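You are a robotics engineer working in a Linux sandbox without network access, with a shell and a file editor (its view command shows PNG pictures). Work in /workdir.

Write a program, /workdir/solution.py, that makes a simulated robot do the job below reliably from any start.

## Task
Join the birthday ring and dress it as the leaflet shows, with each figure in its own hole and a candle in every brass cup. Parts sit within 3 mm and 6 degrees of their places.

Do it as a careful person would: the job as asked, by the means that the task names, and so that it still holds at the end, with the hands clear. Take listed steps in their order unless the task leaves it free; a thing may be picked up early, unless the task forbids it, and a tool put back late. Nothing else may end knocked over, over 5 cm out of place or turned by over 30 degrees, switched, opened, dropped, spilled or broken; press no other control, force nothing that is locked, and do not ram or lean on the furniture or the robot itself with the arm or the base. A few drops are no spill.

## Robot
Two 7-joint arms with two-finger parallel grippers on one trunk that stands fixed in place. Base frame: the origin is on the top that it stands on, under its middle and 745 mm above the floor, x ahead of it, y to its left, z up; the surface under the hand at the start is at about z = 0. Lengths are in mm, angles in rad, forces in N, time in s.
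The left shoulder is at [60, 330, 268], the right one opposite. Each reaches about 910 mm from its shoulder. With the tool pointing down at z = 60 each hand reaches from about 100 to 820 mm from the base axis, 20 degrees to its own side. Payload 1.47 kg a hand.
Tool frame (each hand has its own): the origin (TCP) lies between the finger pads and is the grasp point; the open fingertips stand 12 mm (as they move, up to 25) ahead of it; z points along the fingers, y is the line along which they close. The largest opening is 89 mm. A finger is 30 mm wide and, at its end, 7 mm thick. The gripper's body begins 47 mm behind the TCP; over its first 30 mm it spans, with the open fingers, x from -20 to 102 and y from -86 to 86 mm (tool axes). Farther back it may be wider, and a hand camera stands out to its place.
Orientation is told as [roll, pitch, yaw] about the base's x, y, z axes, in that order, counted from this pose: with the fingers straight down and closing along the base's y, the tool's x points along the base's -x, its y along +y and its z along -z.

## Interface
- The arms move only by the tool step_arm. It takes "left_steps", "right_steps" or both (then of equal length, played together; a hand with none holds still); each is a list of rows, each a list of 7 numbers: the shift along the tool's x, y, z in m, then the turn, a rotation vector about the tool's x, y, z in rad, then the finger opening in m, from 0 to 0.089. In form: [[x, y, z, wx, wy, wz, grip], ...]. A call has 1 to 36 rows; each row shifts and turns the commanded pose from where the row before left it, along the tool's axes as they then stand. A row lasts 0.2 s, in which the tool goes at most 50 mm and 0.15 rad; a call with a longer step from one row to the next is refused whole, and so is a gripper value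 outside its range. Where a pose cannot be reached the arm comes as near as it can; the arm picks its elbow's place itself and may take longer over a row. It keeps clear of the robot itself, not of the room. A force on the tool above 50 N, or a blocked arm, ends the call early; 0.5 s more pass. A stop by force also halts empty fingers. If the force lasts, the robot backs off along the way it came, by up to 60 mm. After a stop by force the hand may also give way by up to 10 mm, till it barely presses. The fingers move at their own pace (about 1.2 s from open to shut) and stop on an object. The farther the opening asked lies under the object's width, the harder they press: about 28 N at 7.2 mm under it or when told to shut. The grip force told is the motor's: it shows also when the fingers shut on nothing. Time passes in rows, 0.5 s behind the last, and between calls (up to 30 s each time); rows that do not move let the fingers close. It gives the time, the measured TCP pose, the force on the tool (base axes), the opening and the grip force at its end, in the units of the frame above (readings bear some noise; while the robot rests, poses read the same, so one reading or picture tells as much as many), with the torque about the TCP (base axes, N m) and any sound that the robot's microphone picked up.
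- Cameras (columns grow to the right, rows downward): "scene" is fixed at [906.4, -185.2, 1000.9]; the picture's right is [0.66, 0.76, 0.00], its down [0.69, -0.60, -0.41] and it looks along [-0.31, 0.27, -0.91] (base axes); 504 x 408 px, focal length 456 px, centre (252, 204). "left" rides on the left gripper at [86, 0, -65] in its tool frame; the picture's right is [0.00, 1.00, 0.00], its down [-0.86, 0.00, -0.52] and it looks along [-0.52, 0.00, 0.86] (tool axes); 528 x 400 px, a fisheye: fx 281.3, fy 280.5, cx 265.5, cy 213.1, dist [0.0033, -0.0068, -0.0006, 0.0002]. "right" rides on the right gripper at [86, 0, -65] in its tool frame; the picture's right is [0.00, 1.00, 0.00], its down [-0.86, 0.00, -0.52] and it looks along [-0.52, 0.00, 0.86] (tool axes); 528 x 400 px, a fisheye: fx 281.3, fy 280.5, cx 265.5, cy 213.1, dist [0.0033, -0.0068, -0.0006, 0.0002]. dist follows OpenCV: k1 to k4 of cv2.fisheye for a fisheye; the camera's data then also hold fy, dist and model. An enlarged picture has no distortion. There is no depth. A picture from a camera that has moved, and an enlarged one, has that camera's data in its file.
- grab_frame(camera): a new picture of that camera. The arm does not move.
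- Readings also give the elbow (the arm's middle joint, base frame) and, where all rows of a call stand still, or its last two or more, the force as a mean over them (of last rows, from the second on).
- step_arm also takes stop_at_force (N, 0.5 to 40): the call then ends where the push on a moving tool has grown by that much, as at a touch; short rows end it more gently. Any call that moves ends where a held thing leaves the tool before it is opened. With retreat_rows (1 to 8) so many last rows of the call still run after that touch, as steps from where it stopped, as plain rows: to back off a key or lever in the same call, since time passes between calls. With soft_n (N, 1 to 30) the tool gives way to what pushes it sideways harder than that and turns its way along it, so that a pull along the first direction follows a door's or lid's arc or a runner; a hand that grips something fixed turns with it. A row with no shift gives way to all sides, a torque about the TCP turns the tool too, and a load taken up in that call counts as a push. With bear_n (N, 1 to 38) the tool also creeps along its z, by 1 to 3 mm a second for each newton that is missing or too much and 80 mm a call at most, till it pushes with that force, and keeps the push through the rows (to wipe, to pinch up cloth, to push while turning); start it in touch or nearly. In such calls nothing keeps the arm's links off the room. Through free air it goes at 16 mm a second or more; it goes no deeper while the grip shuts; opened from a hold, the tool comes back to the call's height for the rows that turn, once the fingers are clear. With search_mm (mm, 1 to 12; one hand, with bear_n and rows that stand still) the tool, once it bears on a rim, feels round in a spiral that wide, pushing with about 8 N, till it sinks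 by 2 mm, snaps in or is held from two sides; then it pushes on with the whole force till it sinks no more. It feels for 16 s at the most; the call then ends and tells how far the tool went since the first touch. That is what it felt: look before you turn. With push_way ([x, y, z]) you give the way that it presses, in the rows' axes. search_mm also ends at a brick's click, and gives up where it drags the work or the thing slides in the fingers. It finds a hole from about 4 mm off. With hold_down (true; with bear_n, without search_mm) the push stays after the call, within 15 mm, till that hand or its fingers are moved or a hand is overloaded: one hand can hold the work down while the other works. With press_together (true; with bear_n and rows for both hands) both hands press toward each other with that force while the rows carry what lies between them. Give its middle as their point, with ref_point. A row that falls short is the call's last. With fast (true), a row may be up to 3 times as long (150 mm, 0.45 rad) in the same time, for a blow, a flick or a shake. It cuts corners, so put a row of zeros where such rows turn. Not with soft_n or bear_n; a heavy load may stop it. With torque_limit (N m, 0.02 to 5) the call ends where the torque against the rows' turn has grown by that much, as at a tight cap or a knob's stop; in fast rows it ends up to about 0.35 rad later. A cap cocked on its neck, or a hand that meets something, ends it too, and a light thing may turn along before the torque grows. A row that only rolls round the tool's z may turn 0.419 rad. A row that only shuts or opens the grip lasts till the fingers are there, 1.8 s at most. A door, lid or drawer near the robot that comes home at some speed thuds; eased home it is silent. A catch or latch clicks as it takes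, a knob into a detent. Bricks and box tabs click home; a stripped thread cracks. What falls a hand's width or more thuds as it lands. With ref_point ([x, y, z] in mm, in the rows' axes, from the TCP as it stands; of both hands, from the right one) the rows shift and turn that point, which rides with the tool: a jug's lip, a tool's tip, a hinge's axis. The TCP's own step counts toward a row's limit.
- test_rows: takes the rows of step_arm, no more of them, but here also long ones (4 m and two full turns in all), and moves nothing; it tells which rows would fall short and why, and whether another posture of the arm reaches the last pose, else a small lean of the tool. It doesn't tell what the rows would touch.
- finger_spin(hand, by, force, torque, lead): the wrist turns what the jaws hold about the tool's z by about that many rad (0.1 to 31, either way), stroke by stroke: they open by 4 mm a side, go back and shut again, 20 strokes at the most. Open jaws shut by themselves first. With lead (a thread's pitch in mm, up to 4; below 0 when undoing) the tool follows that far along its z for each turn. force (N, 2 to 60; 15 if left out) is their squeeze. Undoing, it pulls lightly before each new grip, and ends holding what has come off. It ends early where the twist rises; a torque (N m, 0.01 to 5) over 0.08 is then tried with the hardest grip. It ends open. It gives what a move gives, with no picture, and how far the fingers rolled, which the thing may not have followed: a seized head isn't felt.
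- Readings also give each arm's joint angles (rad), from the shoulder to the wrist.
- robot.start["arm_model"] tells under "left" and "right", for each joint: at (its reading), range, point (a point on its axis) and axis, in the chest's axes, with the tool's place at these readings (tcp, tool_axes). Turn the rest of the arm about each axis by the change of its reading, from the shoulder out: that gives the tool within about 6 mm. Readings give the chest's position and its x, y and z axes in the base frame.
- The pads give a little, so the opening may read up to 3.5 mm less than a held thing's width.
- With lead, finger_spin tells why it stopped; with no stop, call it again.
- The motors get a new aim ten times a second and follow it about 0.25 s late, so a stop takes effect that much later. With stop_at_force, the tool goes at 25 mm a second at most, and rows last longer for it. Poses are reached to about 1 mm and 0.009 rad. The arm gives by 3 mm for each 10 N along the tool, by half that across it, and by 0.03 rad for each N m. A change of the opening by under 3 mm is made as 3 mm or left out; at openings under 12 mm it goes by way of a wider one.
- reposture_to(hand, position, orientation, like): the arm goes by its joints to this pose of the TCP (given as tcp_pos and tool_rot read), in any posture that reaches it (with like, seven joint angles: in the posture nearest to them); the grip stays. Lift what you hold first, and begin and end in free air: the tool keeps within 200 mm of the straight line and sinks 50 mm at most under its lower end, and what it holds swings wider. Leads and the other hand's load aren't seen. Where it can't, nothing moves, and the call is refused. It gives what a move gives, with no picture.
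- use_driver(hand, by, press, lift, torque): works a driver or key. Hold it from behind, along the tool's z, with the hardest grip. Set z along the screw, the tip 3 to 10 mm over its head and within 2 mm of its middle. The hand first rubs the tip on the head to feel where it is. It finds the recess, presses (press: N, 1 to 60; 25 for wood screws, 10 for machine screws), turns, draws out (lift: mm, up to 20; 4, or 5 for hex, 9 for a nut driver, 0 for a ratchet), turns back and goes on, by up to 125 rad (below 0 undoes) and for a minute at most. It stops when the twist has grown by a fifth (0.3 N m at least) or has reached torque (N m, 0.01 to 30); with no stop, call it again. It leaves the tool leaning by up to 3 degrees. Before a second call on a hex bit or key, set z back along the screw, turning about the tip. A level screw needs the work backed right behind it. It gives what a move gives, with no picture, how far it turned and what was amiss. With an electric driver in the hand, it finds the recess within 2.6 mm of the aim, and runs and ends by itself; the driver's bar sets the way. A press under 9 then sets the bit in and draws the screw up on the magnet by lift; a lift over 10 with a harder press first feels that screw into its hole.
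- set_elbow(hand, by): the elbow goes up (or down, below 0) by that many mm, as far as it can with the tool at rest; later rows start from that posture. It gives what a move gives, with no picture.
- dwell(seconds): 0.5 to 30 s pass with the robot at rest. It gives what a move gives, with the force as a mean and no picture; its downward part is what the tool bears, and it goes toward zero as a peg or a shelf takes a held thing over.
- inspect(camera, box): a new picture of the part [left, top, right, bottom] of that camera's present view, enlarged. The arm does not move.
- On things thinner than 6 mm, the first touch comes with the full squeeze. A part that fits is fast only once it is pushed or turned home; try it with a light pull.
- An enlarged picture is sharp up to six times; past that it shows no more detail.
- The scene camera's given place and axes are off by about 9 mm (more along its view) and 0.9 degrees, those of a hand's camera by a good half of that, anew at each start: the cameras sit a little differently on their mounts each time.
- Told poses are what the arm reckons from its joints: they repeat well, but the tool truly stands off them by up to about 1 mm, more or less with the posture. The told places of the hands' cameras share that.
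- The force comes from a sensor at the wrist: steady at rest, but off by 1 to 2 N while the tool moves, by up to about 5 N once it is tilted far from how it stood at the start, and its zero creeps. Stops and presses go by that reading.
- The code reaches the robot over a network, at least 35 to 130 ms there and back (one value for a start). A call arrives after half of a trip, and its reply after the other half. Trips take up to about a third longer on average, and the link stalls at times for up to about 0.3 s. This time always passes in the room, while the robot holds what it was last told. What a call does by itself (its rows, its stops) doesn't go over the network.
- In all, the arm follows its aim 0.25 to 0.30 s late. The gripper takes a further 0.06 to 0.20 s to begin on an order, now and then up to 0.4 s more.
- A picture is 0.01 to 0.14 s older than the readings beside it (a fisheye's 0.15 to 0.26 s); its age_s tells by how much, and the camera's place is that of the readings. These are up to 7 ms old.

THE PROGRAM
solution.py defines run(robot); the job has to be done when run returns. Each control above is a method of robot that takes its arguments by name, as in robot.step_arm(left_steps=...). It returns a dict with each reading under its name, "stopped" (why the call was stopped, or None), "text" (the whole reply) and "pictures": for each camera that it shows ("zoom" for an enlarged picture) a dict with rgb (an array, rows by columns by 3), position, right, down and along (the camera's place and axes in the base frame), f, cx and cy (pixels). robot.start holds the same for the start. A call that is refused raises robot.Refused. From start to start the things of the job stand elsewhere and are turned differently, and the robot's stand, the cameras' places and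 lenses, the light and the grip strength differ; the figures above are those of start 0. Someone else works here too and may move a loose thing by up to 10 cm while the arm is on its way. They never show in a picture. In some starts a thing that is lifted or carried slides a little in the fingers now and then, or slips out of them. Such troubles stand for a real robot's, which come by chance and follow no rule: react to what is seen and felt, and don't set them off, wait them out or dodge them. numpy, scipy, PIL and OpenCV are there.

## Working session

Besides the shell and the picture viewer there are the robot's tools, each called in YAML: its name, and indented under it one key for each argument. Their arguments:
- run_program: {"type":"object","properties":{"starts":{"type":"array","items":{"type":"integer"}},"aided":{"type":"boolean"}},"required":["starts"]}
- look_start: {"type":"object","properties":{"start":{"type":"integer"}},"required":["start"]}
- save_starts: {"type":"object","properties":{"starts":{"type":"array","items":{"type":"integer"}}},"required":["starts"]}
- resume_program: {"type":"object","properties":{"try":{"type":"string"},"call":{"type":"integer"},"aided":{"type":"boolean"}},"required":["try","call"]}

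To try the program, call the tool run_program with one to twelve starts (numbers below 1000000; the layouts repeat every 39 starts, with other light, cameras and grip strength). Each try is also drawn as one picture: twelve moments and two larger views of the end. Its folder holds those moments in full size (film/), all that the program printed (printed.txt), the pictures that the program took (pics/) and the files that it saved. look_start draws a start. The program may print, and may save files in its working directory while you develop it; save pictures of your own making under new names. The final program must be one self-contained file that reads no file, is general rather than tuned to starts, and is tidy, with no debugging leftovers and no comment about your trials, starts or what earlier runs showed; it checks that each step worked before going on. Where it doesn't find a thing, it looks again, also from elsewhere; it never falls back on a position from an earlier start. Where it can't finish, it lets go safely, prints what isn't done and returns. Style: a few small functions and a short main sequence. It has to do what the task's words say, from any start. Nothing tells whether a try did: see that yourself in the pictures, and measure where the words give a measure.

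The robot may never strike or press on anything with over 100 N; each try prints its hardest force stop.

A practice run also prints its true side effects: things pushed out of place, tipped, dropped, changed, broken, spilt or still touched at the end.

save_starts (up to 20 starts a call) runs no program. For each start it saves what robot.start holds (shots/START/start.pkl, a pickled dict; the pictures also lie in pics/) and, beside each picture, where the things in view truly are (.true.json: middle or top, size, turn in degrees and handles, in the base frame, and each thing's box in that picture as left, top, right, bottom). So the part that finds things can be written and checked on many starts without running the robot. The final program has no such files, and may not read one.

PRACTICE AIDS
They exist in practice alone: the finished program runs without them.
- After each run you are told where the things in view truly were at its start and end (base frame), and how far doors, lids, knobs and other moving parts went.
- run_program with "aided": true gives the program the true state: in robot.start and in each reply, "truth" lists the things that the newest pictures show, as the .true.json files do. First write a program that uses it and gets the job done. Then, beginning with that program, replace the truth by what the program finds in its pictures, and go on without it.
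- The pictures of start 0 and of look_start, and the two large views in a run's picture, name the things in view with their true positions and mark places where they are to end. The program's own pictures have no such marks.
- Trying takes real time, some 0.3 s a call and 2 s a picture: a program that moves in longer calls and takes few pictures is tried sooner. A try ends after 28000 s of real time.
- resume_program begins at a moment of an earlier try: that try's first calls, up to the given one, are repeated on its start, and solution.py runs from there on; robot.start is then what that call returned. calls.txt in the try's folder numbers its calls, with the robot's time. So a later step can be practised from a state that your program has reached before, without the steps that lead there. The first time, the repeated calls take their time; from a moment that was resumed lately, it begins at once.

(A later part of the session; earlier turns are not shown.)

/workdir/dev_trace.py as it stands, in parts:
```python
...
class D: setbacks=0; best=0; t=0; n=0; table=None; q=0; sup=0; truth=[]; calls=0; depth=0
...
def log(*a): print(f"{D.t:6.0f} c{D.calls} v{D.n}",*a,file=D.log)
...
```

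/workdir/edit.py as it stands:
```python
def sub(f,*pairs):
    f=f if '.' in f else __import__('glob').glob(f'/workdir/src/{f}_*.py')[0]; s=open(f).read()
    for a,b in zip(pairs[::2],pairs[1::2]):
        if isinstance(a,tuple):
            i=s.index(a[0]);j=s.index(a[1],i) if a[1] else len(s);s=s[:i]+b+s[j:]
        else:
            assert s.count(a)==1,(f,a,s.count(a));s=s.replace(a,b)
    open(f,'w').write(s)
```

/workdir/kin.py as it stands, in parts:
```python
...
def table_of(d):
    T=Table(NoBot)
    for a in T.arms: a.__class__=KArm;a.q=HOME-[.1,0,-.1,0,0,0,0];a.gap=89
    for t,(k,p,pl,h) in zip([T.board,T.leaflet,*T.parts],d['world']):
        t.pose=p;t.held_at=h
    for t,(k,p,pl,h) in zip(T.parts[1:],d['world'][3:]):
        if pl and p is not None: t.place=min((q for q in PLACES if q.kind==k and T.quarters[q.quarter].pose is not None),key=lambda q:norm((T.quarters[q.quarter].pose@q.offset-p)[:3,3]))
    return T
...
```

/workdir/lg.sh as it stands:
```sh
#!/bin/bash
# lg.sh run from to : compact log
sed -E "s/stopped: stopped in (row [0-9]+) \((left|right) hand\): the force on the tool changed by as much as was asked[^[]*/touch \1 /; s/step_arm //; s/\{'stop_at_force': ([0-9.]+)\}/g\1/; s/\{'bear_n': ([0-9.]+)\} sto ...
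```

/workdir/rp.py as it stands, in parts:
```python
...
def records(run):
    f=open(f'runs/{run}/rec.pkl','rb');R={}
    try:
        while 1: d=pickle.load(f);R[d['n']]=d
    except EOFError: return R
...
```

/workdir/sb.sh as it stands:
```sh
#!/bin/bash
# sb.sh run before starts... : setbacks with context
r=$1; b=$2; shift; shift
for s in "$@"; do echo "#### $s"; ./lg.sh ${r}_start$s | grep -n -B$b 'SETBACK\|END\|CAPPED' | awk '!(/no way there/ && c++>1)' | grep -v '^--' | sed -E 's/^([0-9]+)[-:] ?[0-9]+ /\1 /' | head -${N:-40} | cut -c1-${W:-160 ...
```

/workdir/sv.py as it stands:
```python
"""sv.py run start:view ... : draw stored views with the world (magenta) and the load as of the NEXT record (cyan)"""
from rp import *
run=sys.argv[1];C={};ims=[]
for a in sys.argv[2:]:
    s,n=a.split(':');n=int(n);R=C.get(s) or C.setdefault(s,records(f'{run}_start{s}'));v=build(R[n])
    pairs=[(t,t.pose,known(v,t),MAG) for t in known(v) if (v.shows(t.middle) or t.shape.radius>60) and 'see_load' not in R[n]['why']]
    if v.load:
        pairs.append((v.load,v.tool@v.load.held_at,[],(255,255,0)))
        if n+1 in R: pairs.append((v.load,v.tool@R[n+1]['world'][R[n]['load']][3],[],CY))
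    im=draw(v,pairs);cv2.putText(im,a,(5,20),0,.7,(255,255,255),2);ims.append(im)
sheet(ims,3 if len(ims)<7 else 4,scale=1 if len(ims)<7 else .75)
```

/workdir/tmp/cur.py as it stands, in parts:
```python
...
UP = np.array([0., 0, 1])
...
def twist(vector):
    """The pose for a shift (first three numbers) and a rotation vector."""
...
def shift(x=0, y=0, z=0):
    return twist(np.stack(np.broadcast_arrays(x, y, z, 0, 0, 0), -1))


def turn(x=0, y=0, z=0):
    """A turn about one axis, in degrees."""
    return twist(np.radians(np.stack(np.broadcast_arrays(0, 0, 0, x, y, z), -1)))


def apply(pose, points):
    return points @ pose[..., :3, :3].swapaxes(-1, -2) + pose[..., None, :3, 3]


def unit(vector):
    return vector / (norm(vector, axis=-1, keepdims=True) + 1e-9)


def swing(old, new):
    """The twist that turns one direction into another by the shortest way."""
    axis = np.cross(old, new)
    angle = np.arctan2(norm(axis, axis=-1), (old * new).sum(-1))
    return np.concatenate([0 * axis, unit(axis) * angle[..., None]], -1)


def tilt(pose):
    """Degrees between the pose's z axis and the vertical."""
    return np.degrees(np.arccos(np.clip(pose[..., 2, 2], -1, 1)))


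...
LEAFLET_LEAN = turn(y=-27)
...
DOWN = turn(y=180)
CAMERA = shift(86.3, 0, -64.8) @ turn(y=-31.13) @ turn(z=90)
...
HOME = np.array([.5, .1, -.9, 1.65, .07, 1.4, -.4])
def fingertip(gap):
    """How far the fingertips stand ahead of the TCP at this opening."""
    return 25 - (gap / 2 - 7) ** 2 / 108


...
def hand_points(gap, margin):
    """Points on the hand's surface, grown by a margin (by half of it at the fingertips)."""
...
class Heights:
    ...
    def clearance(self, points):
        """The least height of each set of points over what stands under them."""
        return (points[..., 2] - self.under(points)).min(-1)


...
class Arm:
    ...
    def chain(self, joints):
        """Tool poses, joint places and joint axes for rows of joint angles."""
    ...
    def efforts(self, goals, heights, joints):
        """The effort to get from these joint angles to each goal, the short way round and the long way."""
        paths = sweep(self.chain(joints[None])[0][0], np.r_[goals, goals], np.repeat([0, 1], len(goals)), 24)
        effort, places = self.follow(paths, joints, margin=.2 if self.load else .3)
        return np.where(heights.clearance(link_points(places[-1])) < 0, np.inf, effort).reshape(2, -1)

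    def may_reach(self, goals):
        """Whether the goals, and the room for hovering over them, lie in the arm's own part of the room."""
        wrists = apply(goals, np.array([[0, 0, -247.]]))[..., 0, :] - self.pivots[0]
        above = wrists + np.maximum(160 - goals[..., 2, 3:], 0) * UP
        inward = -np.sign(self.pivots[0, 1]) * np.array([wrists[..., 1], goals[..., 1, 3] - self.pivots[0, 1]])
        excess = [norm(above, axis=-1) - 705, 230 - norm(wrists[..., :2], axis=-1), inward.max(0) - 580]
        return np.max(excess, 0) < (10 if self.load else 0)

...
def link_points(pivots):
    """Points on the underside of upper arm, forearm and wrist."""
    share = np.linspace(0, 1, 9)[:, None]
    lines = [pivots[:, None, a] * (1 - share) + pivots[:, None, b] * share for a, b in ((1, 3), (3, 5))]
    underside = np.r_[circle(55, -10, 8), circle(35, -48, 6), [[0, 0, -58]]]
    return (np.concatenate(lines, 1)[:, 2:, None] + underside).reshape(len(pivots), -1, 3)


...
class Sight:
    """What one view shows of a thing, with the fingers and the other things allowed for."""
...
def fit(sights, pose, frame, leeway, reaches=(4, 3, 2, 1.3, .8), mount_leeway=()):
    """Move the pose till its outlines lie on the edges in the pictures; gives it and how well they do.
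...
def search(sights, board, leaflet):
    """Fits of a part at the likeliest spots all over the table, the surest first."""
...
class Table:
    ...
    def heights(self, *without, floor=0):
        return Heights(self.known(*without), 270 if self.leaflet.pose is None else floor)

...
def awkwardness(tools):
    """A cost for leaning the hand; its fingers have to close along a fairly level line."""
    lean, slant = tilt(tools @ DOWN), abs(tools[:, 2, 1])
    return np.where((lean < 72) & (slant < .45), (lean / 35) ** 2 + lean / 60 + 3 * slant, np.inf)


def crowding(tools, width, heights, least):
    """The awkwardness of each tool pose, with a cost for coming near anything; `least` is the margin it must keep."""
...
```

```bash
cd /workdir && python3 - <<'E'
from edit import sub
sub('f',('    sights, as_taken = [Sight(view, part, [])]','    if support < .2:'),
'''    sights, as_taken = [Sight(view, part, [])], view.tool @ part.taken_at
    pads = view.tool @ shift(z=fingertip(view.gap) - 7)
    along_sight = pads @ twist(swing(UP, unit((middle - CAMERA)[:3, 3])))
    pose, support = fit(sights, as_taken, along_sight, [1, 1, .1, .02, .006, .02], (3, 2, 1.3, .8, .5))
    guesses = [shift(z=-slide) @ pads @ turn(y=swivel) @ inv(pads) @ as_taken
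               for swivel, slide in product((0, -12, 12, -30, 30, -50, 50), (-2, 4, 10))]
    for guess, lead in [(view.tool @ part.held_at, .12), *product(guesses, [.18])]:
        slid = fit(sights, guess, pads, [2, 1, 2, .02, .1, .02], (6, 4, 3, 2, 1.3, .8, .5))
        if slid[1] > max(support + lead, .35 + lead):
            pose, support = slid
        if support > .57:
            break
''',
'''    arm.load, part.held_at, part.pose = part, plan.held_at, None
''','''    arm.load, part.pose, part.taken_at, part.held_at = part, None, plan.held_at, plan.held_at
''')
sub('a','self.pose = self.place = self.held_at = None','self.pose = self.place = self.taken_at = self.held_at = None')
E
N=26 ./sb.sh 023 12 105 88 
```

```text
#### 105
61 c285 v78 plan cup 24 left cost 1.2 lean 0 phi -0 w19.5 d[ 0. 0. 17.] 0s
62 c292 v79 took cup [0,0,0,0,0,0] q=0.92 gap 20.5
63 c295 v80 load [1.8,-0.1,-1.1,0.1,-0.5,0] s=0.72 gap 20.5 [err [0.4,1.7,0.1] T0]
64 c297 v81 ring 1 [0,0.1,0,0,0,0.1] q=0.94
65 c297 v81 lined up [618.0,19.4,57.9] lean 1 [1.1,0.9,-0.9,1.4,0.7,1.2,1.0]
66 c299 v81 g4 touch row 17 [618.5,19.4,58.7] [0.4,-0.2,0.6] 20.5 
67 c299 v81 pressed True [0.5,0,0.8]
68 c310 v84 ring 3 [0.2,-0.1,0.1,0,0,-0.2] q=0.92
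69 c310 v84 fills True cup red [0.3,-0.4,-0.4] t0 h-0.0 q=0.82 [err [0.5,1.3,0] T0]
70 c310 v84 == advance cup blue
71 c319 v87 locate cup [555.1,433.1,-0.2] t0 h-34.0 q=0.89 [err [0.1,1.1,0.1] T0]
72 c328 v90 locate gnome None q=0.33 
73 c328 v90 !! SETBACK in advance a gnome is missing q=0.33
74 c361 v104 find gnome [641.5,416.9,23.5] t105 h136.2 [err [0.6,0.1,0] T105]
75 c361 v104 survey 26s board [576.4,50.0,0] t0 h0.1 leaflet [384.1,48.0,0] t0 h-1.6
76 c370 v107 ring 3 [1.2,1.6,-0.1,0,0,-0.3] q=0.92
77 c370 v107 fills True cup red [0.4,-0.1,0.2] t0 h-0.0 q=0.84 [err [0.4,1.5,0.5] T0]
78 c370 v107 == advance cup blue
79 c379 v110 locate cup [555.4,433.1,0] t0 h11.8 q=0.87 [err [0.4,1.1,0.2] T0]
80 c379 v110 plan cup 24 left cost 1.2 lean 0 phi -0 w19.5 d[ 0. 0. 17.] 0s
81 c382 v111 !! SETBACK in take the cup is not where it was q=0.01
124 c530 v154 no plan fir 80 limit -5 0s
125 c541 v155 took fir [-0.9,-1.4,0,0,0,0] q=0.79 gap 26.9
126 c545 v156 load [-0.4,-0.4,-0.4,0.2,0,0.1] s=0.72 gap 26.9 [err [-1.2,-1.1,-0.6] T0]
127 c547 v157 ring 1 [-2.2,-2.4,-0.3,0,0,-1.6] q=0.82
128 c550 v158 load [0,-0.3,0,0.1,0,0.1] s=0.74 gap 26.9 [err [-1.0,-1.5,-0.7] T0]
#### 88
2 c72 v24 find cup [644.4,372.3,5.1] t63 h-136.2 [err [-1.8,1.0,-1.5] T63]
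3 c72 v24 survey 56s board [575.4,0.2,0] t0 h0.3 leaflet [379.7,29.6,0] t0 h5.4
4 c81 v27 ring 3 [-0.6,0.5,0.1,0,0,0.3] q=0.92
5 c81 v27 == advance yellow green
6 c93 v30 locate yellow [575.4,-310.0,9.2] t0 h-10.6 q=0.91 [err [0,-0.2,0.2] T0]
7 c104 v33 locate fir [545.8,88.6,9.0] t0 h109.8 q=0.94 [err [-1.2,0.6,0] T0]
8 c104 v33 move_aside
9 c104 v33 plan fir 80 left cost 0.8 lean 0 phi -0 w33.3 d[0. 0. 5.] 0s
10 c104 v33 no plan fir 80 limit -10 0s
11 c111 v34 took fir [0.1,0,0,0,0,0] q=0.91 gap 33.7
12 c111 v34 set_down
13 c114 v35 load [0.9,-0.5,-0.4,-0.3,-1.4,0] s=0.68 gap 33.7 [err [-0.7,1.9,0.5] T0]
14 c114 v35 !! SETBACK in best_tool there is no way to set the fir down q=0.91
191 c743 v191 ring 3 [0.1,0.3,-0.1,0,0,0.1] q=0.92
192 c743 v191 fills True candle red [-0.5,0.1,0.7] t0 h-0.0 q=0.87 [err [-1.4,0.2,0.3] T0]
193 c743 v191 == advance candle blue
194 c752 v194 locate candle [468.8,306.6,9.7] t0 h65.2 q=0.91 [err [-1.2,0.6,0.2] T0]
195 c752 v194 plan candle 24 left cost 0.6 lean 0 phi -0 w12.0 d[ 0. 0. 44.] 0s
196 c759 v195 took candle [-0.1,-0.2,0,0,0,0] q=0.91 gap 12.4
197 c762 v196 load [0.1,0.2,0.1,-0.1,0,0] s=0.78 gap 12.4 [err [-0.5,0.8,0.1] T0]
198 c764 v197 ring 1 [0.4,-0.1,0.2,0,0,0] q=0.94
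199 c764 v197 lined up [573.9,74.8,100.5] lean 0 [0.9,0.5,-0.6,1.7,0.3,1.0,-1.2]
200 c766 v197 pressed True [0,0,0.2]
201 c778 v200 ring 3 [-0.4,0.1,-0.2,0,0,-0.1] q=0.91
202 c778 v200 fills True candle blue [-0.3,-0.1,0.8] t0 h0.0 q=0.91 [err [-1.0,0.5,0.5] T0]
203 c779 v200 END cpu 238s
```

```bash
cd /workdir && N=34 ./sb.sh 023 14 100 ; N=20 ./sb.sh 023 5 115
```

```text
#### 100
104 c443 v114 == advance fir yellow
105 c453 v117 locate fir [667.1,-223.8,8.8] t0 h-67.5 q=0.96 [err [-0.9,0.2,-0.2] T0]
106 c453 v117 plan fir 24 right cost 1.2 lean 0 phi -0 w27.4 d[ 0. 0. 24.] 1s
107 c460 v118 took fir [-0.2,0.1,0,0,0,0] q=0.94 gap 26.7
108 c463 v119 load [2.7,0,11.5,0,-28.6,0.1] s=0.57 gap 26.7 [err [0,-2.9,-9.9] T1]
109 c465 v120 ring 1 [0.2,0.2,0.2,0,0,-0.1] q=0.85
110 c468 v121 load [0,0,0,0.1,0,0.1] s=0.56 gap 26.7 [err [1.4,-7.3,-7.0] T28]
111 c470 v122 ring 1 [-0.1,-0.6,-0.2,0,0,0.2] q=0.92
112 c470 v122 lined up [572.7,-108.1,72.9] lean 29 [1.2,0.8,-0.9,1.6,0.1,1.1,1.9]
113 c472 v122 g4 touch row 17 [573.0,-108.1,74.8] [0.2,-0.7,-0.2] 26.7 
114 c473 v122 bear7 [573.2,-107.3,73.9] [-1.0,0,6.0] 26.7 
115 c473 v122 pressed True [0.5,0.8,1.0]
116 c485 v125 ring 3 [-0.1,0.1,0,0,0,-0.1] q=0.89
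117 c494 v128 locate fir None q=0.16 
118 c494 v128 !! SETBACK in check_ring a fir is gone from its place q=0.16
135 c567 v151 {'bear_n': 7} stopped: stopped in row 6 (left hand): the arm was blocked (forearm on something outside); the commanded pose is now the measured on
136 c568 v151 {'bear_n': 7} stopped: stopped in row 6 (left hand): the arm was blocked (forearm on something outside); the commanded pose is now the measured on
137 c569 v151 {'bear_n': 7} stopped: stopped in row 7 (left hand): the arm was blocked (forearm on something outside); the commanded pose is now the measured on
138 c569 v151 pressed False [8.7,-26.9,20.4]
139 c573 v152 load [0.2,0.1,0.2,-0.1,0,0.1] s=0.76 gap 27.5 [err [1.0,-0.5,-0.2] T2]
140 c575 v153 ring 1 [-0.4,0,-0.2,0,0,-0.5] q=0.81
141 c575 v153 lined up [552.7,-132.5,60.6] lean 51 [1.7,1.1,-1.0,1.6,-0.1,0.7,-1.5]
142 c577 v153 fell short left [4.66,3.08,4.64,-0.01,0,0.01] [1.63,1.12,-0.93,1.55,-0.14,0.62,-1.48]
143 c578 v153 {'bear_n': 7} stopped: stopped in row 4 (left hand): the arm was blocked (forearm on something outside); the commanded pose is now the measured on
144 c579 v153 {'bear_n': 7} stopped: stopped in row 6 (left hand): the arm was blocked (forearm on something outside); the commanded pose is now the measured on
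145 c580 v153 {'bear_n': 7} stopped: stopped in row 6 (left hand): the arm was blocked (forearm on something outside); the commanded pose is now the measured on
146 c581 v153 {'bear_n': 7} stopped: stopped in row 8 (left hand): the arm was blocked (forearm on something outside); the commanded pose is now the measured on
147 c581 v153 pressed False [8.1,-23.7,12.1]
148 c585 v154 load [-0.1,-0.1,-0.1,0,-0.1,0.1] s=0.76 gap 27.5 [err [1.3,0,-0.2] T2]
149 c587 v155 !! SETBACK in follow_ring the ring is not where it was q=0.37
220 c860 v223 lined up [626.0,-101.7,100.5] lean 0 [0.7,0.6,-0.4,1.5,0.2,1.0,-0.1]
221 c862 v223 pressed True [0.2,0.5,1.3]
222 c874 v226 ring 3 [0.1,0,-0.3,0,0,-0.2] q=0.90
223 c874 v226 fills True candle red [-0.6,-0.1,0.6] t0 h-0.0 q=0.90 [err [-0.4,-0.3,0.1] T0]
#### 115
124 c500 v124 ring 3 [-1.1,-1.0,-0.3,0,0,0] q=0.92
125 c500 v124 fills True fir yellow [0.2,0.4,-0.4] t0 h0.0 q=0.90 [err [0.2,0.7,-0.4] T0]
126 c500 v124 == advance acorn red
127 c511 v127 locate acorn [519.9,353.9,-0.1] t0 h-41.0 q=0.89 [err [-0.1,0.9,-0.6] T0]
128 c511 v127 plan acorn 24 left cost 0.7 lean 0 phi -0 w30.0 d[ 0. 0. 28.] 0s
129 c514 v128 !! SETBACK in take the acorn is not where it was q=0.01
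136 c569 v148 plan acorn 24 left cost 7.1 lean 33 phi 50 w30.0 d[-4. 0. 37.] 1s
137 c569 v148 move_aside
138 c569 v148 no plan acorn 80 limit 6 0s
139 c569 v148 no plan acorn 80 limit -5 0s
140 c569 v148 no plan acorn 80 limit -19 0s
141 c570 v148 !! SETBACK in travel the left hand did not get there: there is no way q=0.80
147 c625 v168 plan acorn 24 left cost 7.2 lean 43 phi -40 w30.0 d[-3. 0. 31.] 1s
148 c625 v168 move_aside
149 c625 v168 no plan acorn 80 limit 6 0s
150 c625 v168 no plan acorn 80 limit -5 0s
151 c625 v168 no plan acorn 80 limit -19 0s
152 c626 v168 !! SETBACK in travel the left hand did not get there: there is no way q=0.80
231 c928 v247 ring 1 [0.1,0,-0.1,0,0,0] q=0.93
232 c928 v247 lined up [525.9,25.9,99.8] lean 0 [0.7,0.4,-0.2,1.8,0.1,0.9,1.5]
```

```bash
cd /workdir && W=260 ./lg.sh 023_start100 118 165; ./lg.sh 023_start100 | grep survey | head -1; grep -l 'blocked' runs/*/log.txt
```

```text
 1126 c494 v128 !! SETBACK in check_ring a fir is gone from its place q=0.16
 1243 c528 v142 find fir [520.4,-88.8,30.4] t101 h-107.9 [err [-0.7,-0.3,0.9] T100]
 1243 c528 v142 survey 25s board [576.6,-51.1,0] t0 h0.2 leaflet [375.2,0.8,0] t0 h-1.3
 1272 c539 v145 ring 3 [-1.5,0.5,0.1,0,0,0] q=0.90
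 1272 c539 v145 == advance fir yellow
 1302 c549 v148 locate fir [519.8,-88.6,29.9] t100 h77.1 q=0.93 [err [-0.9,-0.2,0.7] T100]
 1302 c549 v148 plan fir 24 left cost 11.3 lean 50 phi -50 w27.4 d[-3. 0. 28.] 1s
 1302 c549 v148 move_aside
 1302 c549 v148 no plan fir 80 limit 6 0s
 1302 c549 v148 no plan fir 80 limit -5 0s
 1302 c549 v148 no plan fir 80 limit -19 0s
 1324 c558 v149 took fir [0.7,-0.7,0,0,0,0.1] q=0.93 gap 27.5
 1330 c561 v150 load [-1.7,-0.3,1.2,-0.4,1.0,2.7] s=0.76 gap 27.5 [err [1.2,-0.5,-0.4] T3]
 1331 c563 v151 ring 1 [1.3,-0.9,0.1,0,0,0.1] q=0.80
 1331 c563 v151 lined up [553.7,-132.4,60.5] lean 51 [1.6,1.1,-0.9,1.5,-0.1,0.7,-1.6]
 1337 c565 v151 fell short left [10.09,6.13,9.42,-0.02,0,0.01] [1.64,1.13,-0.96,1.54,-0.1,0.63,-1.5]
 1338 c566 v151 {'bear_n': 7} stopped: stopped in row 3 (left hand): the arm was blocked (forearm on something outside); the commanded pose is now the measured one [555.8,-140.0,74.3] [-0.1,0.1,-0.1] 27.5 
 1340 c567 v151 {'bear_n': 7} stopped: stopped in row 6 (left hand): the arm was blocked (forearm on something outside); the commanded pose is now the measured one [557.7,-145.7,76.0] [-0.3,-0.2,0.1] 27.5 
 1341 c568 v151 {'bear_n': 7} stopped: stopped in row 6 (left hand): the arm was blocked (forearm on something outside); the commanded pose is now the measured one [559.7,-152.8,78.4] [-0.7,-0.3,-0.3] 27.5 
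 1343 c569 v151 {'bear_n': 7} stopped: stopped in row 7 (left hand): the arm was blocked (forearm on something outside); the commanded pose is now the measured one [562.4,-159.3,80.9] [-0.4,-0.1,-0.6] 27.5 
 1343 c569 v151 pressed False [8.7,-26.9,20.4]
 1348 c573 v152 load [0.2,0.1,0.2,-0.1,0,0.1] s=0.76 gap 27.5 [err [1.0,-0.5,-0.2] T2]
 1349 c575 v153 ring 1 [-0.4,0,-0.2,0,0,-0.5] q=0.81
 1349 c575 v153 lined up [552.7,-132.5,60.6] lean 51 [1.7,1.1,-1.0,1.6,-0.1,0.7,-1.5]
 1354 c577 v153 fell short left [4.66,3.08,4.64,-0.01,0,0.01] [1.63,1.12,-0.93,1.55,-0.14,0.62,-1.48]
 1356 c578 v153 {'bear_n': 7} stopped: stopped in row 4 (left hand): the arm was blocked (forearm on something outside); the commanded pose is now the measured one [554.3,-138.6,67.7] [-0.5,-0.2,0] 27.5 
 1357 c579 v153 {'bear_n': 7} stopped: stopped in row 6 (left hand): the arm was blocked (forearm on something outside); the commanded pose is now the measured one [556.5,-144.0,68.8] [-0.8,-0.5,-0.6] 27.5 
 1359 c580 v153 {'bear_n': 7} stopped: stopped in row 6 (left hand): the arm was blocked (forearm on something outside); the commanded pose is now the measured one [558.2,-149.2,70.7] [-0.8,0.6,-1.2] 27.5 
 1361 c581 v153 {'bear_n': 7} stopped: stopped in row 8 (left hand): the arm was blocked (forearm on something outside); the commanded pose is now the measured one [560.8,-156.2,72.7] [-0.6,-0.1,-0.5] 27.5 
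 1361 c581 v153 pressed False [8.1,-23.7,12.1]
 1366 c585 v154 load [-0.1,-0.1,-0.1,0,-0.1,0.1] s=0.76 gap 27.5 [err [1.3,0,-0.2] T2]
 1367 c587 v155 !! SETBACK in follow_ring the ring is not where it was q=0.37
 1367 c587 v155 put_away
 1378 c589 v155 g3 touch row 13 [681.3,-126.4,44.9] [-0.4,0.2,0.6] 27.5 
 1484 c626 v169 find fir [677.7,-172.6,27.9] t101 h-87.4 [err [-0.6,-0.2,-1.6] T100]
 1484 c626 v169 survey 26s board [576.4,-50.6,0] t0 h0.2 leaflet [387.5,-9.0,0] t0 h-0.9
 1511 c636 v172 ring 3 [-1.0,0.4,-0.1,0,0,-0.1] q=0.82
 1511 c636 v172 == advance fir yellow
 1544 c647 v175 locate fir [677.6,-172.6,28.9] t100 h-88.2 q=0.93 [err [-0.7,-0.1,-0.1] T100]
 1544 c647 v175 plan fir 24 left cost 15.6 lean 60 phi -40 w27.4 d[-7. 0. 26.] 2s
 1544 c647 v175 move_aside
 1544 c647 v175 no plan fir 80 limit 11 3s
 1544 c647 v175 no plan fir 80 limit -0 0s
 1544 c647 v175 no plan fir 80 limit -14 0s
 1569 c656 v176 took fir [0.7,-1.2,0,0,0,0.1] q=0.88 gap 26.7
 1577 c659 v177 load [-0.5,0.6,-0.5,-0.4,0,-0.3] s=0.69 gap 26.7 [err [0.3,-0.6,0.3] T0]
 1578 c661 v178 ring 1 [0.6,-1.5,0.5,0,0,0.2] q=0.91
 1578 c661 v178 lined up [591.7,-122.9,61.8] lean 40 [0.7,1.0,-0.4,1.1,1.1,1.3,1.2]
 249 c81 v27 survey 82s board [576.8,-50.7,0] t0 h0.2 leaflet [375.0,1.7,0] t0 h-1.3
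runs/023_start100/log.txt
```

```bash
cd /workdir && ls runs/023_start100 runs/023_start100/film; cat body.py | head -50; cat kin.py
```

```text
runs/023_start100:
calls.txt
film
film.png
log.txt
pics
printed.txt
rec.pkl
solution.py

runs/023_start100/film:
00_0s.png
01_63s.png
02_114s.png
03_196s.png
04_323s.png
05_507s.png
06_701s.png
07_1024s.png
08_1198s.png
09_1492s.png
10_1751s.png
11_2135s.png
def run(robot):
    A=Arm(robot); log=open('log.txt','w',buffering=1)
    for h,sg in (('right',-1),('left',1)):
        p,R=A.pose(h); A.go(h,[(p*[1,1,0]+[0,0,330],None),([450,sg*450,330],None)])
    h='left'; cmd=list(A.pose(h)); A.pose0=A.pose
    def mv(tag,p,R,**kw):
        A.pose=lambda h:tuple(cmd)
        A.go(h,[(p,R)],**kw); cmd[:]=np.array(p,float),R; q,Q=A.pose0(h)
        k=Kin(robot.start,h).ik(np.array(p,float),R,(0,0,0,1.5,0,1.2,0))[0]
        print(tag,A.r['time'],np.round(q-p,1),np.round(Rot.from_matrix(Q@R.T).as_rotvec()*1000),np.round(A.r[h+'_joint angles'],2),np.round(k,2) if tag=='big' else '',(A.r['stopped'] or '')[:50],file=log)
    for p,R in [([550,300,150],tool(90)),([550,0,150],tool(30)),([680,100,150],tool(-60)),([550,-100,160],tool(-100)),([550,200,150],tool(0,40)),([550,200,150],tool(90,-40)),([500,350,150],tool(60))]:
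        p=np.array(p,float); mv('big',p,R); mv(' zero',p,R); mv(' 2x',p+[2,0,0],R); mv(' 1y',p+[2,1,0],R); mv(' -10z',p+[2,1,-10],R,step=5); mv(' -20z',p+[2,1,-30],R,stop_at_force=5)
"""kinematic tables from records"""
from rp import *
import cur
class KArm(Arm):
    def read(s,n): return s.q if n=='joint angles' else s.gap
    @property
    def pose(s): return s.chain(s.q[None])[0][0]
def table_of(d):
    T=Table(NoBot)
    for a in T.arms: a.__class__=KArm;a.q=HOME-[.1,0,-.1,0,0,0,0];a.gap=89
    for t,(k,p,pl,h) in zip([T.board,T.leaflet,*T.parts],d['world']):
        t.pose=p;t.held_at=h
    for t,(k,p,pl,h) in zip(T.parts[1:],d['world'][3:]):
        if pl and p is not None: t.place=min((q for q in PLACES if q.kind==k and T.quarters[q.quarter].pose is not None),key=lambda q:norm((T.quarters[q.quarter].pose@q.offset-p)[:3,3]))
    return T
def why(T,part):
    H=T.heights(part);starts=likenesses(part.shape,part.pose);out=[]
    for dis,h,w in grips(part.shape):
        takes=starts@inv(h);aw=awkwardness(takes);c=crowding(takes,w,H,1)
        for i in np.flatnonzero(c<np.inf): out.append((takes[i],h,w,c[i]+dis))
    print(part.kind,'collision-free takes',len(out))
    if not out: return out
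    P=np.array([o[0] for o in out])
    for a in T.arms:
        wr=apply(P,np.array([[0,0,-247.]]))[:,0]-a.pivots[0];ab=norm(wr+np.maximum(160-P[:,2,3:],0)*UP,axis=1)
        m=a.may_reach(P);print(' ',a.side,'may_reach',m.sum(),'min above',ab.min().round(),'max wrist xy',norm(wr[:,:2],axis=1).max().round())
        for mg in(.3,):
            if m.any(): print('    margin',mg,np.isfinite(a.efforts(P[m],H,a.q).min(0)).sum())
    return out
```

```bash
cd /workdir && export OMP_NUM_THREADS=1 && cat > e47.py <<'E'
from kin import *
R=records('023_start100');T=table_of(R[151]);a=T.arms[0];H=T.heights()
L=T.leaflet.pose@LEAFLET_LEAN
print('leaflet top',apply(L,np.array([[0,-210,297],[0,210,297.]])).round())
for q in (R[151]['joints'][0],np.array([1.64,1.13,-0.96,1.54,-0.1,0.63,-1.5]),np.array([1.63,1.12,-0.93,1.55,-0.14,0.62,-1.48])):
    tool,piv,ax=a.chain(q[None]);print(q.round(2),'tcp',tool[0,:3,3].round());print(piv[0].round()[[1,3,4,5,6]].tolist())
    P=link_points(piv);print('clear',H.clearance(P).round())
    top=apply(L,np.c_[np.zeros(43),np.linspace(-210,210,43),np.full(43,297)])
    for i,j in ((1,3),(3,5)):
        seg=np.linspace(piv[0,i],piv[0,j],30);D=norm(seg[:,None]-top[None],axis=2);k=np.unravel_index(D.argmin(),D.shape);print(i,j,'dist to top edge',D.min().round(),'at',k[0]/29,top[k[1]].round())
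E
python3 e47.py
```

```text
leaflet top [[ 236. -206.  265.]
 [ 245.  214.  265.]]
[ 1.63  1.06 -0.94  1.54 -0.13  0.68 -1.57] tcp [ 555. -131.   93.]
[[60.0, 330.0, 268.0], [86.0, 57.0, 384.0], [351.0, -132.0, 251.0], [351.0, -132.0, 251.0], [449.0, -174.0, 189.0]]
clear [-28.]
1 3 dist to top edge 182.0 at 0.41379310344827586 [245. 214. 265.]
3 5 dist to top edge 39.0 at 0.6551724137931034 [239. -66. 265.]
[ 1.64  1.13 -0.96  1.54 -0.1   0.63 -1.5 ] tcp [ 557. -135.   73.]
[[60.0, 330.0, 268.0], [84.0, 50.0, 366.0], [350.0, -132.0, 227.0], [350.0, -132.0, 227.0], [448.0, -176.0, 166.0]]
clear [-51.]
1 3 dist to top edge 181.0 at 0.5172413793103449 [245. 184. 265.]
3 5 dist to top edge 19.0 at 0.6206896551724138 [239. -66. 265.]
[ 1.63  1.12 -0.93  1.55 -0.14  0.62 -1.48] tcp [ 553. -134.   63.]
[[60.0, 330.0, 268.0], [86.0, 51.0, 367.0], [349.0, -130.0, 221.0], [349.0, -130.0, 221.0], [444.0, -175.0, 158.0]]
clear [-55.]
1 3 dist to top edge 180.0 at 0.5172413793103449 [245. 184. 265.]
3 5 dist to top edge 16.0 at 0.6206896551724138 [239. -66. 265.]
```

View /workdir/runs/023_start100/film.png

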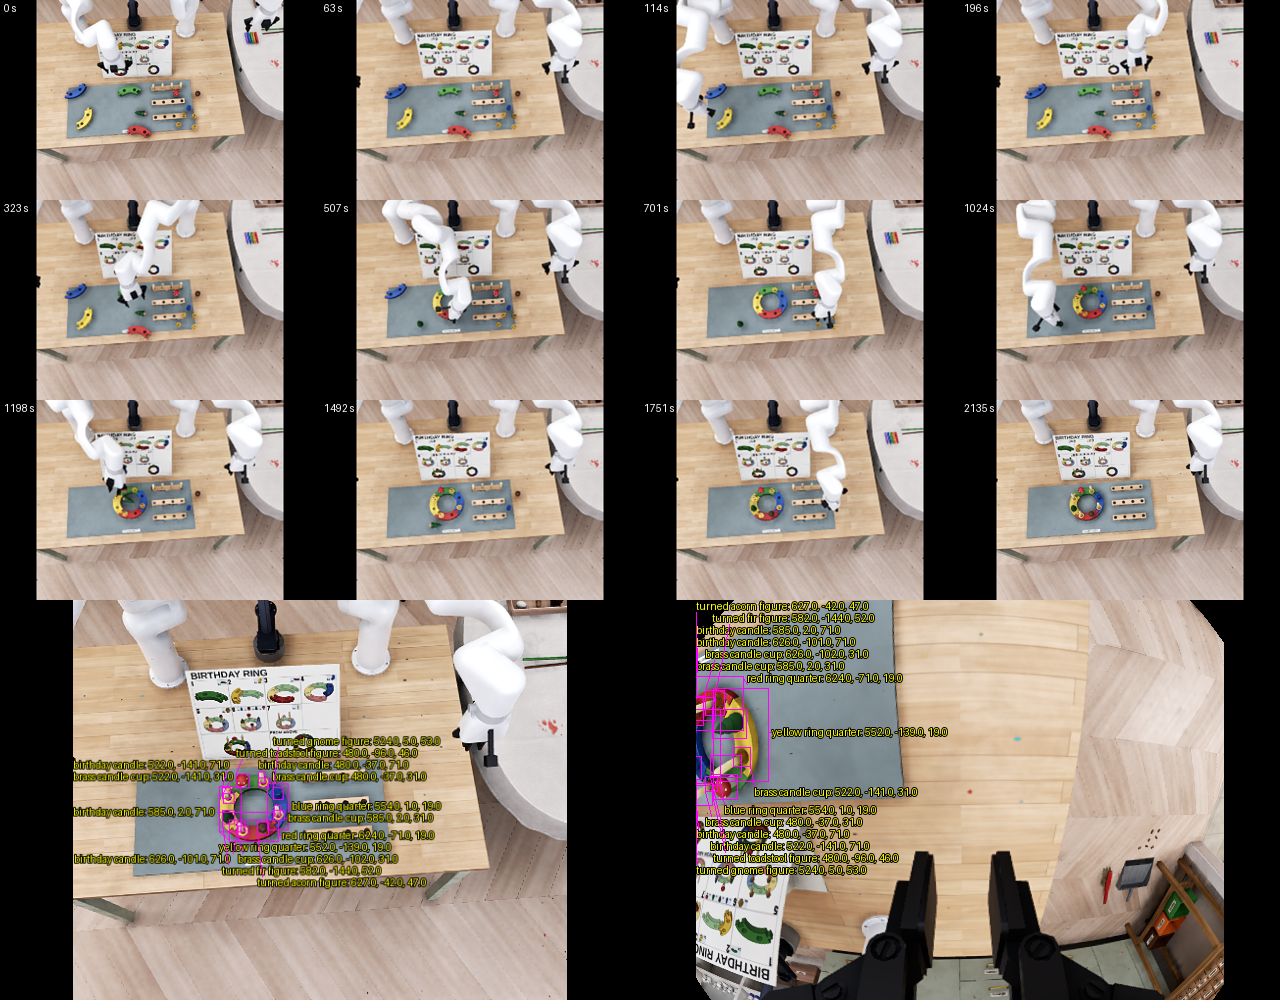

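```bash
cd /workdir && export OMP_NUM_THREADS=1 && cat > e48.py <<'E'
from kin import *
for run,n in (('023_start88',35),('023_start105',None)):
    R=records(run)
    if n is None:
        import re
        l=[x for x in open(f'runs/{run}/log.txt') if 'no way to set' in x];print(l);n=int(re.search(r' v(\d+)',l[0])[1])
    d=R[n];T=table_of(d);a=T.arms[d['side']=='right'];a.q=d['joints'][d['side']=='right'];a.gap=d['gap'];a.grip=0
    part=[T.board,T.leaflet,*T.parts][d['load']];a.load=part
    H=T.heights();tool=shift(z=-16)@d['tool'];print(d['why'][-6:],a.q.round(2),tool[:3,3].round(),tilt(tool@DOWN))
    t=tool[None];print('aw',awkwardness(t),'crowd',crowding(t,a.gap,H,-1),'reach',a.may_reach(t),a.efforts(t,H,a.q).T,a.efforts(t,H,HOME).T)
    print('low',apply(tool,hand_points(int(a.gap),-1))[:,2].min(),H.clearance(apply(t,hand_points(int(a.gap),-1))),H.clearance(apply(t,hand_points(int(a.gap+12),-1))),(tool@part.held_at)[:3,3])
print(a.limits.round(2).tolist())
E
python3 e48.py; ./lg.sh 023_start105 | grep -B9 'no way to set' | cut -c1-170; cat e37.py
```

```text
['set_down', 'w', 'see_load', 'w', 'safe', 'rec'] [ 1.06  1.1  -0.57  0.97  0.54  1.2   2.4 ] [ 555. -161.   38.] 0.41711931395256385
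aw [0.02809381] crowd [0.02809381] reach [ True] [[0.02712731        inf]] [[2.92595829        inf]]
low 14.948763621248496 [5.93794609] [7.2847986] [ 555.41206549 -161.30498421    9.16301752]
['  1321 c561 v161 !! SETBACK in best_tool there is no way to set the fir down q=0.78\n']
['insert', 'w', 'line_up', 'w', 'safe', 'rec'] [ 0.61  0.35 -0.1   2.16  2.2   0.36  0.71] [555. -42.  76.] 49.905009871279006
aw [2.87254828] crowd [2.87254828] reach [ True] [[0.05193432        inf]] [[3.14225239        inf]]
low 29.97158251901417 [20.85975494] [20.96142398] [568.32434111 -27.27620994  32.8676439 ]
[[-3.05, 3.05], [-2.02, 2.06], [-3.05, 3.05], [-0.05, 3.16], [-3.05, 3.05], [-1.66, 3.11], [-3.05, 3.05]]
 1305 c547 v157 ring 1 [-2.2,-2.4,-0.3,0,0,-1.6] q=0.82
 1308 c550 v158 load [0,-0.3,0,0.1,0,0.1] s=0.74 gap 26.9 [err [-1.0,-1.5,-0.7] T0]
 1309 c552 v159 ring 1 [0,0.2,-0.2,0,0,-1.3] q=0.82
 1309 c552 v159 lined up [555.6,-41.6,60.1] lean 50 [0.6,0.4,-0.1,2.2,2.2,0.4,0.7]
 1314 c554 v159 g4 touch row 14 [556.6,-41.0,71.9] [0.3,0.2,0.3] 26.9 
 1316 c555 v159 bear7 [557.4,-40.6,71.6] [-0.9,0.1,6.2] 26.9 
 1316 c555 v159 pressed False [1.8,1.0,11.5]
 1320 c559 v160 load [-0.3,0.2,-0.7,-0.2,2.8,0.1] s=0.75 gap 26.9 [err [-1.4,-2.0,-0.2] T3]
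 1321 c561 v161 ring 1 [-0.1,0.1,0.1,0,0,-0.7] q=0.78
 1321 c561 v161 !! SETBACK in best_tool there is no way to set the fir down q=0.78
"""stress test of the planner: kinematic arms, random toppled parts.  e37.py seed0 seed1 [layouts]"""
from e12 import *
import cur,traceback
from multiprocessing import Pool
from scipy.optimize import least_squares
LY=pickle.load(open('tmp/lying.pkl','rb'))
class Bot:
    class Refused(Exception): pass
    def __init__(s,st): s.start=st
class KArm(Arm):
    def read(s,n): return s.q if n=='joint angles' else s.gap
    @property
    def pose(s): return s.chain(s.q[None])[0][0]
    def goto(s,pose):
        for _ in range(3):
            tool,piv,ax=s.chain(s.q[None]);e=np.r_[(pose-tool[0])[:3,3]/300,untwist(pose@inv(tool[0]))[3:]]
            J=np.concatenate([np.cross(ax[0],tool[0,:3,3]-piv[0])/300,ax[0]],1)
            s.q=s.q+J@np.linalg.solve(J.T@J+1e-5*np.eye(6),e)
    def move(s,way,pace=40,**g):
        for there in way:
            here=s.pose;ch=untwist(inv(here)@there);n=int(max(norm(ch[:3])/40,norm(ch[3:])/.125))+1
            for p in here@twist(np.linspace(0,1,n+1)[1:,None]*ch): s.goto(p)
            if norm((s.pose-there)[:3,3])>6 or (s.q<s.limits[:,0]).any() or (s.q>s.limits[:,1]).any(): s.T.out.append(f'SHORT{s.q.round(1)}');return 'it fell short'
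    def rest(s,h):
        if abs(s.q-HOME).max()>.3: s.T.rests+=bool(s.load)
        s.q=HOME-[.1,0,-.1,0,0,0,0]
    def set_grip(s,g): s.grip=g;s.gap=g
def topple(T,p,r,near,R=100):
    H=T.heights(p)
    for _ in range(300):
        rest=p.shape.rests[r.integers(len(p.shape.rests))] if r.random()<.3 else p.shape.rests[-1]
        a=r.uniform(0,6.28);d=R*r.random()**.5
        pose=shift(near[0]+d*np.cos(a),near[1]+d*np.sin(a))@turn(z=r.uniform(0,360))@rest
        pts=apply(pose,np.r_[p.shape.corners,p.shape.cloud]);u=H.under(pts)
        if u.max()<=9 and u.min()==u.max() and pts[:,0].max()<T.board.pose[0,3]+185: p.pose=shift(z=u.max())@pose;return
def world(s,seed):
    r=np.random.default_rng(seed*100+s);T=Table(Bot(pickle.load(open(f'shots/{s}/start.pkl','rb'))));W=truthworld(s);T.out=[];T.rests=0
    for a in T.arms: a.__class__=KArm;a.q=HOME-[.1,0,-.1,0,0,0,0];a.gap=89;a.T=T
    T.board.pose=W[0].pose;T.green.pose=W[1].pose;T.leaflet.pose=W[0].pose@shift(-195)
    for t in W[2:]:
        if t.kind=='leaflet': T.leaflet.pose=t.pose;continue
        p=next(p for p in T.parts if p.kind==t.kind and p.pose is None);p.pose=t.pose
        if t.shape.is_round and t.tilt>3:
            p.pose=shift(*t.centre)@turn(z=r.uniform(0,360))@turn(y=t.tilt)@shift(*-t.shape.middle)
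        if (s,t.kind) in LY and t.tilt>15: p.pose=LY[s,t.kind]
    for p in T.parts:
        if p.pose is None:
            p.pose=T.board.pose@shift(-105,144+54*r.integers(4),10);topple(T,p,r,p.middle)
    return T,r
def one(job):
    s,seed=job;T,r=world(s,seed);out=T.out;t0=time.time();cur.rng=np.random.default_rng(seed)
    todo={T.parts[i] for i in r.choice(np.arange(1,16),3)} if seed else set()
    def take(T,p,plan):
        a=plan.arm;a.grip=plan.width+PLAY;T.go(a,raised(plan.tool,50));a.move([plan.tool]);a.move([raised(plan.tool,HOVER)]);a.grip=0
        a.gap=plan.width;a.load=p;p.held_at=plan.held_at@shift(*r.normal(0,.5,3));p.was=f'{tilt(p.pose):.0f}@{p.middle[0]:.0f},{p.middle[1]:.0f}';p.pose=None;T.plan=plan
    def fin(T,arm,goals,tag):
        tool=best_tool(T,arm,goals);T.go(arm,shift(z=HOVER)@tool);arm.move([tool]);arm.move([shift(z=HOVER)@tool]);p=arm.load;p.pose=tool@p.held_at;arm.load=None;pl=T.plan;arm.set_grip(arm.gap+11)
        if tag or pl.cost>7: out.append(f"{tag}{p.kind[:3]}{p.was}{'>%.0f'%tilt(p.pose) if tag else ''}{arm.side[0].upper()}:{pl.cost:.0f}({tilt(pl.tool@DOWN):.0f},{tilt(tool@DOWN):.0f})")
        return p
    def insert(T,arm,place): fin(T,arm,likenesses(arm.load.shape,T.goal(place)),'').place=place
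    def locate(p):
        if p in todo:
            todo.remove(p);topple(T,p,r,p.middle if r.random()<.6 else T.centre(),100 if r.random()<.7 else 200)
        T.look(p.middle,200,3);return True
    cur.snap=lambda arm,*a:types.SimpleNamespace(camera=arm.pose@CAMERA)
    cur.take=take;cur.insert=insert;cur.set_down=lambda T,arm,b:fin(T,arm,b,'m-');T.locate=locate
    for k in range(45):
        if not T.unfilled(): break
        try: advance(T,T.unfilled()[0])
        except Setback as e:
            out.append(f'!!{e}');T.setbacks+=1
            pickle.dump(dict(world=[(t.kind,t.pose,bool(t.place),t.held_at) for t in [T.board,T.leaflet,*T.parts]]),open(f'tmp/w_{s}_{seed}.pkl','wb'))
            for a in T.arms:
                if a.load: p=a.load;p.pose=a.pose@p.held_at;topple(T,p,r,p.middle,200);a.load=None
                a.rest(None)
            if T.setbacks>3: break
    return f"{'FAIL' if T.unfilled() else 'ok'} {s}/{seed} {time.time()-t0:.0f}s via{T.rests} "+' '.join(out)
if __name__=='__main__':
    for o in Pool(2).imap(one,[(int(s),k) for k in range(int(sys.argv[1]),int(sys.argv[2])) for s in sys.argv[3:] or range(39)]): print(o,flush=True)
```

```bash
cd /workdir && export OMP_NUM_THREADS=1 && python3 sv.py 023 105:156 105:157 105:159 105:161 100:151 100:155; ./lg.sh 023_start105 | grep -A22 'no way to set' | cut -c1-150
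```

```text
 1321 c561 v161 !! SETBACK in best_tool there is no way to set the fir down q=0.78
 1321 c561 v161 put_away
 1330 c563 v161 g3 touch row 13 [616.0,-229.2,44.0] [0.1,-0.1,0.3] 26.9 
 1429 c600 v175 find fir [616.3,-275.3,29.0] t100 h-162.6 [err [0.3,0.2,-0.3] T100]
 1429 c600 v175 find gnome [689.5,483.2,13.9] t95 h-30.7 [err [0.9,1.2,-1.0] T94]
 1429 c600 v175 survey 32s board [576.1,50.4,0] t0 h0.1 leaflet [383.7,48.7,0] t0 h-1.5
 1458 c609 v178 ring 3 [1.1,1.1,0.2,0,0,-0.3] q=0.91
 1458 c609 v178 == advance fir yellow
 1482 c620 v181 locate fir [616.1,-275.4,29.2] t100 h97.1 q=0.91 [err [0.1,0.1,0.3] T100]
 1482 c620 v181 plan fir 24 right cost 10.6 lean 50 phi -50 w27.4 d[-3. 0. 28.] 2s
 1482 c620 v181 move_aside
 1482 c620 v181 no plan fir 80 limit 6 0s
 1482 c620 v181 no plan fir 80 limit -5 0s
 1482 c620 v181 no plan fir 80 limit -19 0s
 1499 c627 v182 took fir [0.3,0.6,0,0,0,-0.1] q=0.94 gap 26.9
 1506 c630 v183 load [-0.1,0,-0.1,0.2,0,-0.3] s=0.82 gap 26.9 [err [0.7,-0.9,-0.6] T1]
 1507 c632 v184 ring 1 [-1.1,-1.4,0.1,0,0,0.2] q=0.87
 1507 c632 v184 lined up [583.3,-43.4,60.8] lean 50 [0.5,0.7,-0.3,1.6,1.1,1.4,0.8]
 1512 c634 v184 pressed True [0.5,-0.6,-0.4]
 1541 c649 v187 ring 3 [1.0,1.2,0,0,0,-0.2] q=0.92
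 1541 c649 v187 fills True fir yellow [-0.1,-0.1,-0.3] t0 h-0.0 q=0.90 [err [0.9,0.8,-0.3] T0]
 1541 c649 v187 == advance acorn red
 1571 c659 v190 locate acorn [492.4,391.7,9.0] t0 h-39.6 q=0.93 [err [0.4,0.7,-0.5] T0]
```

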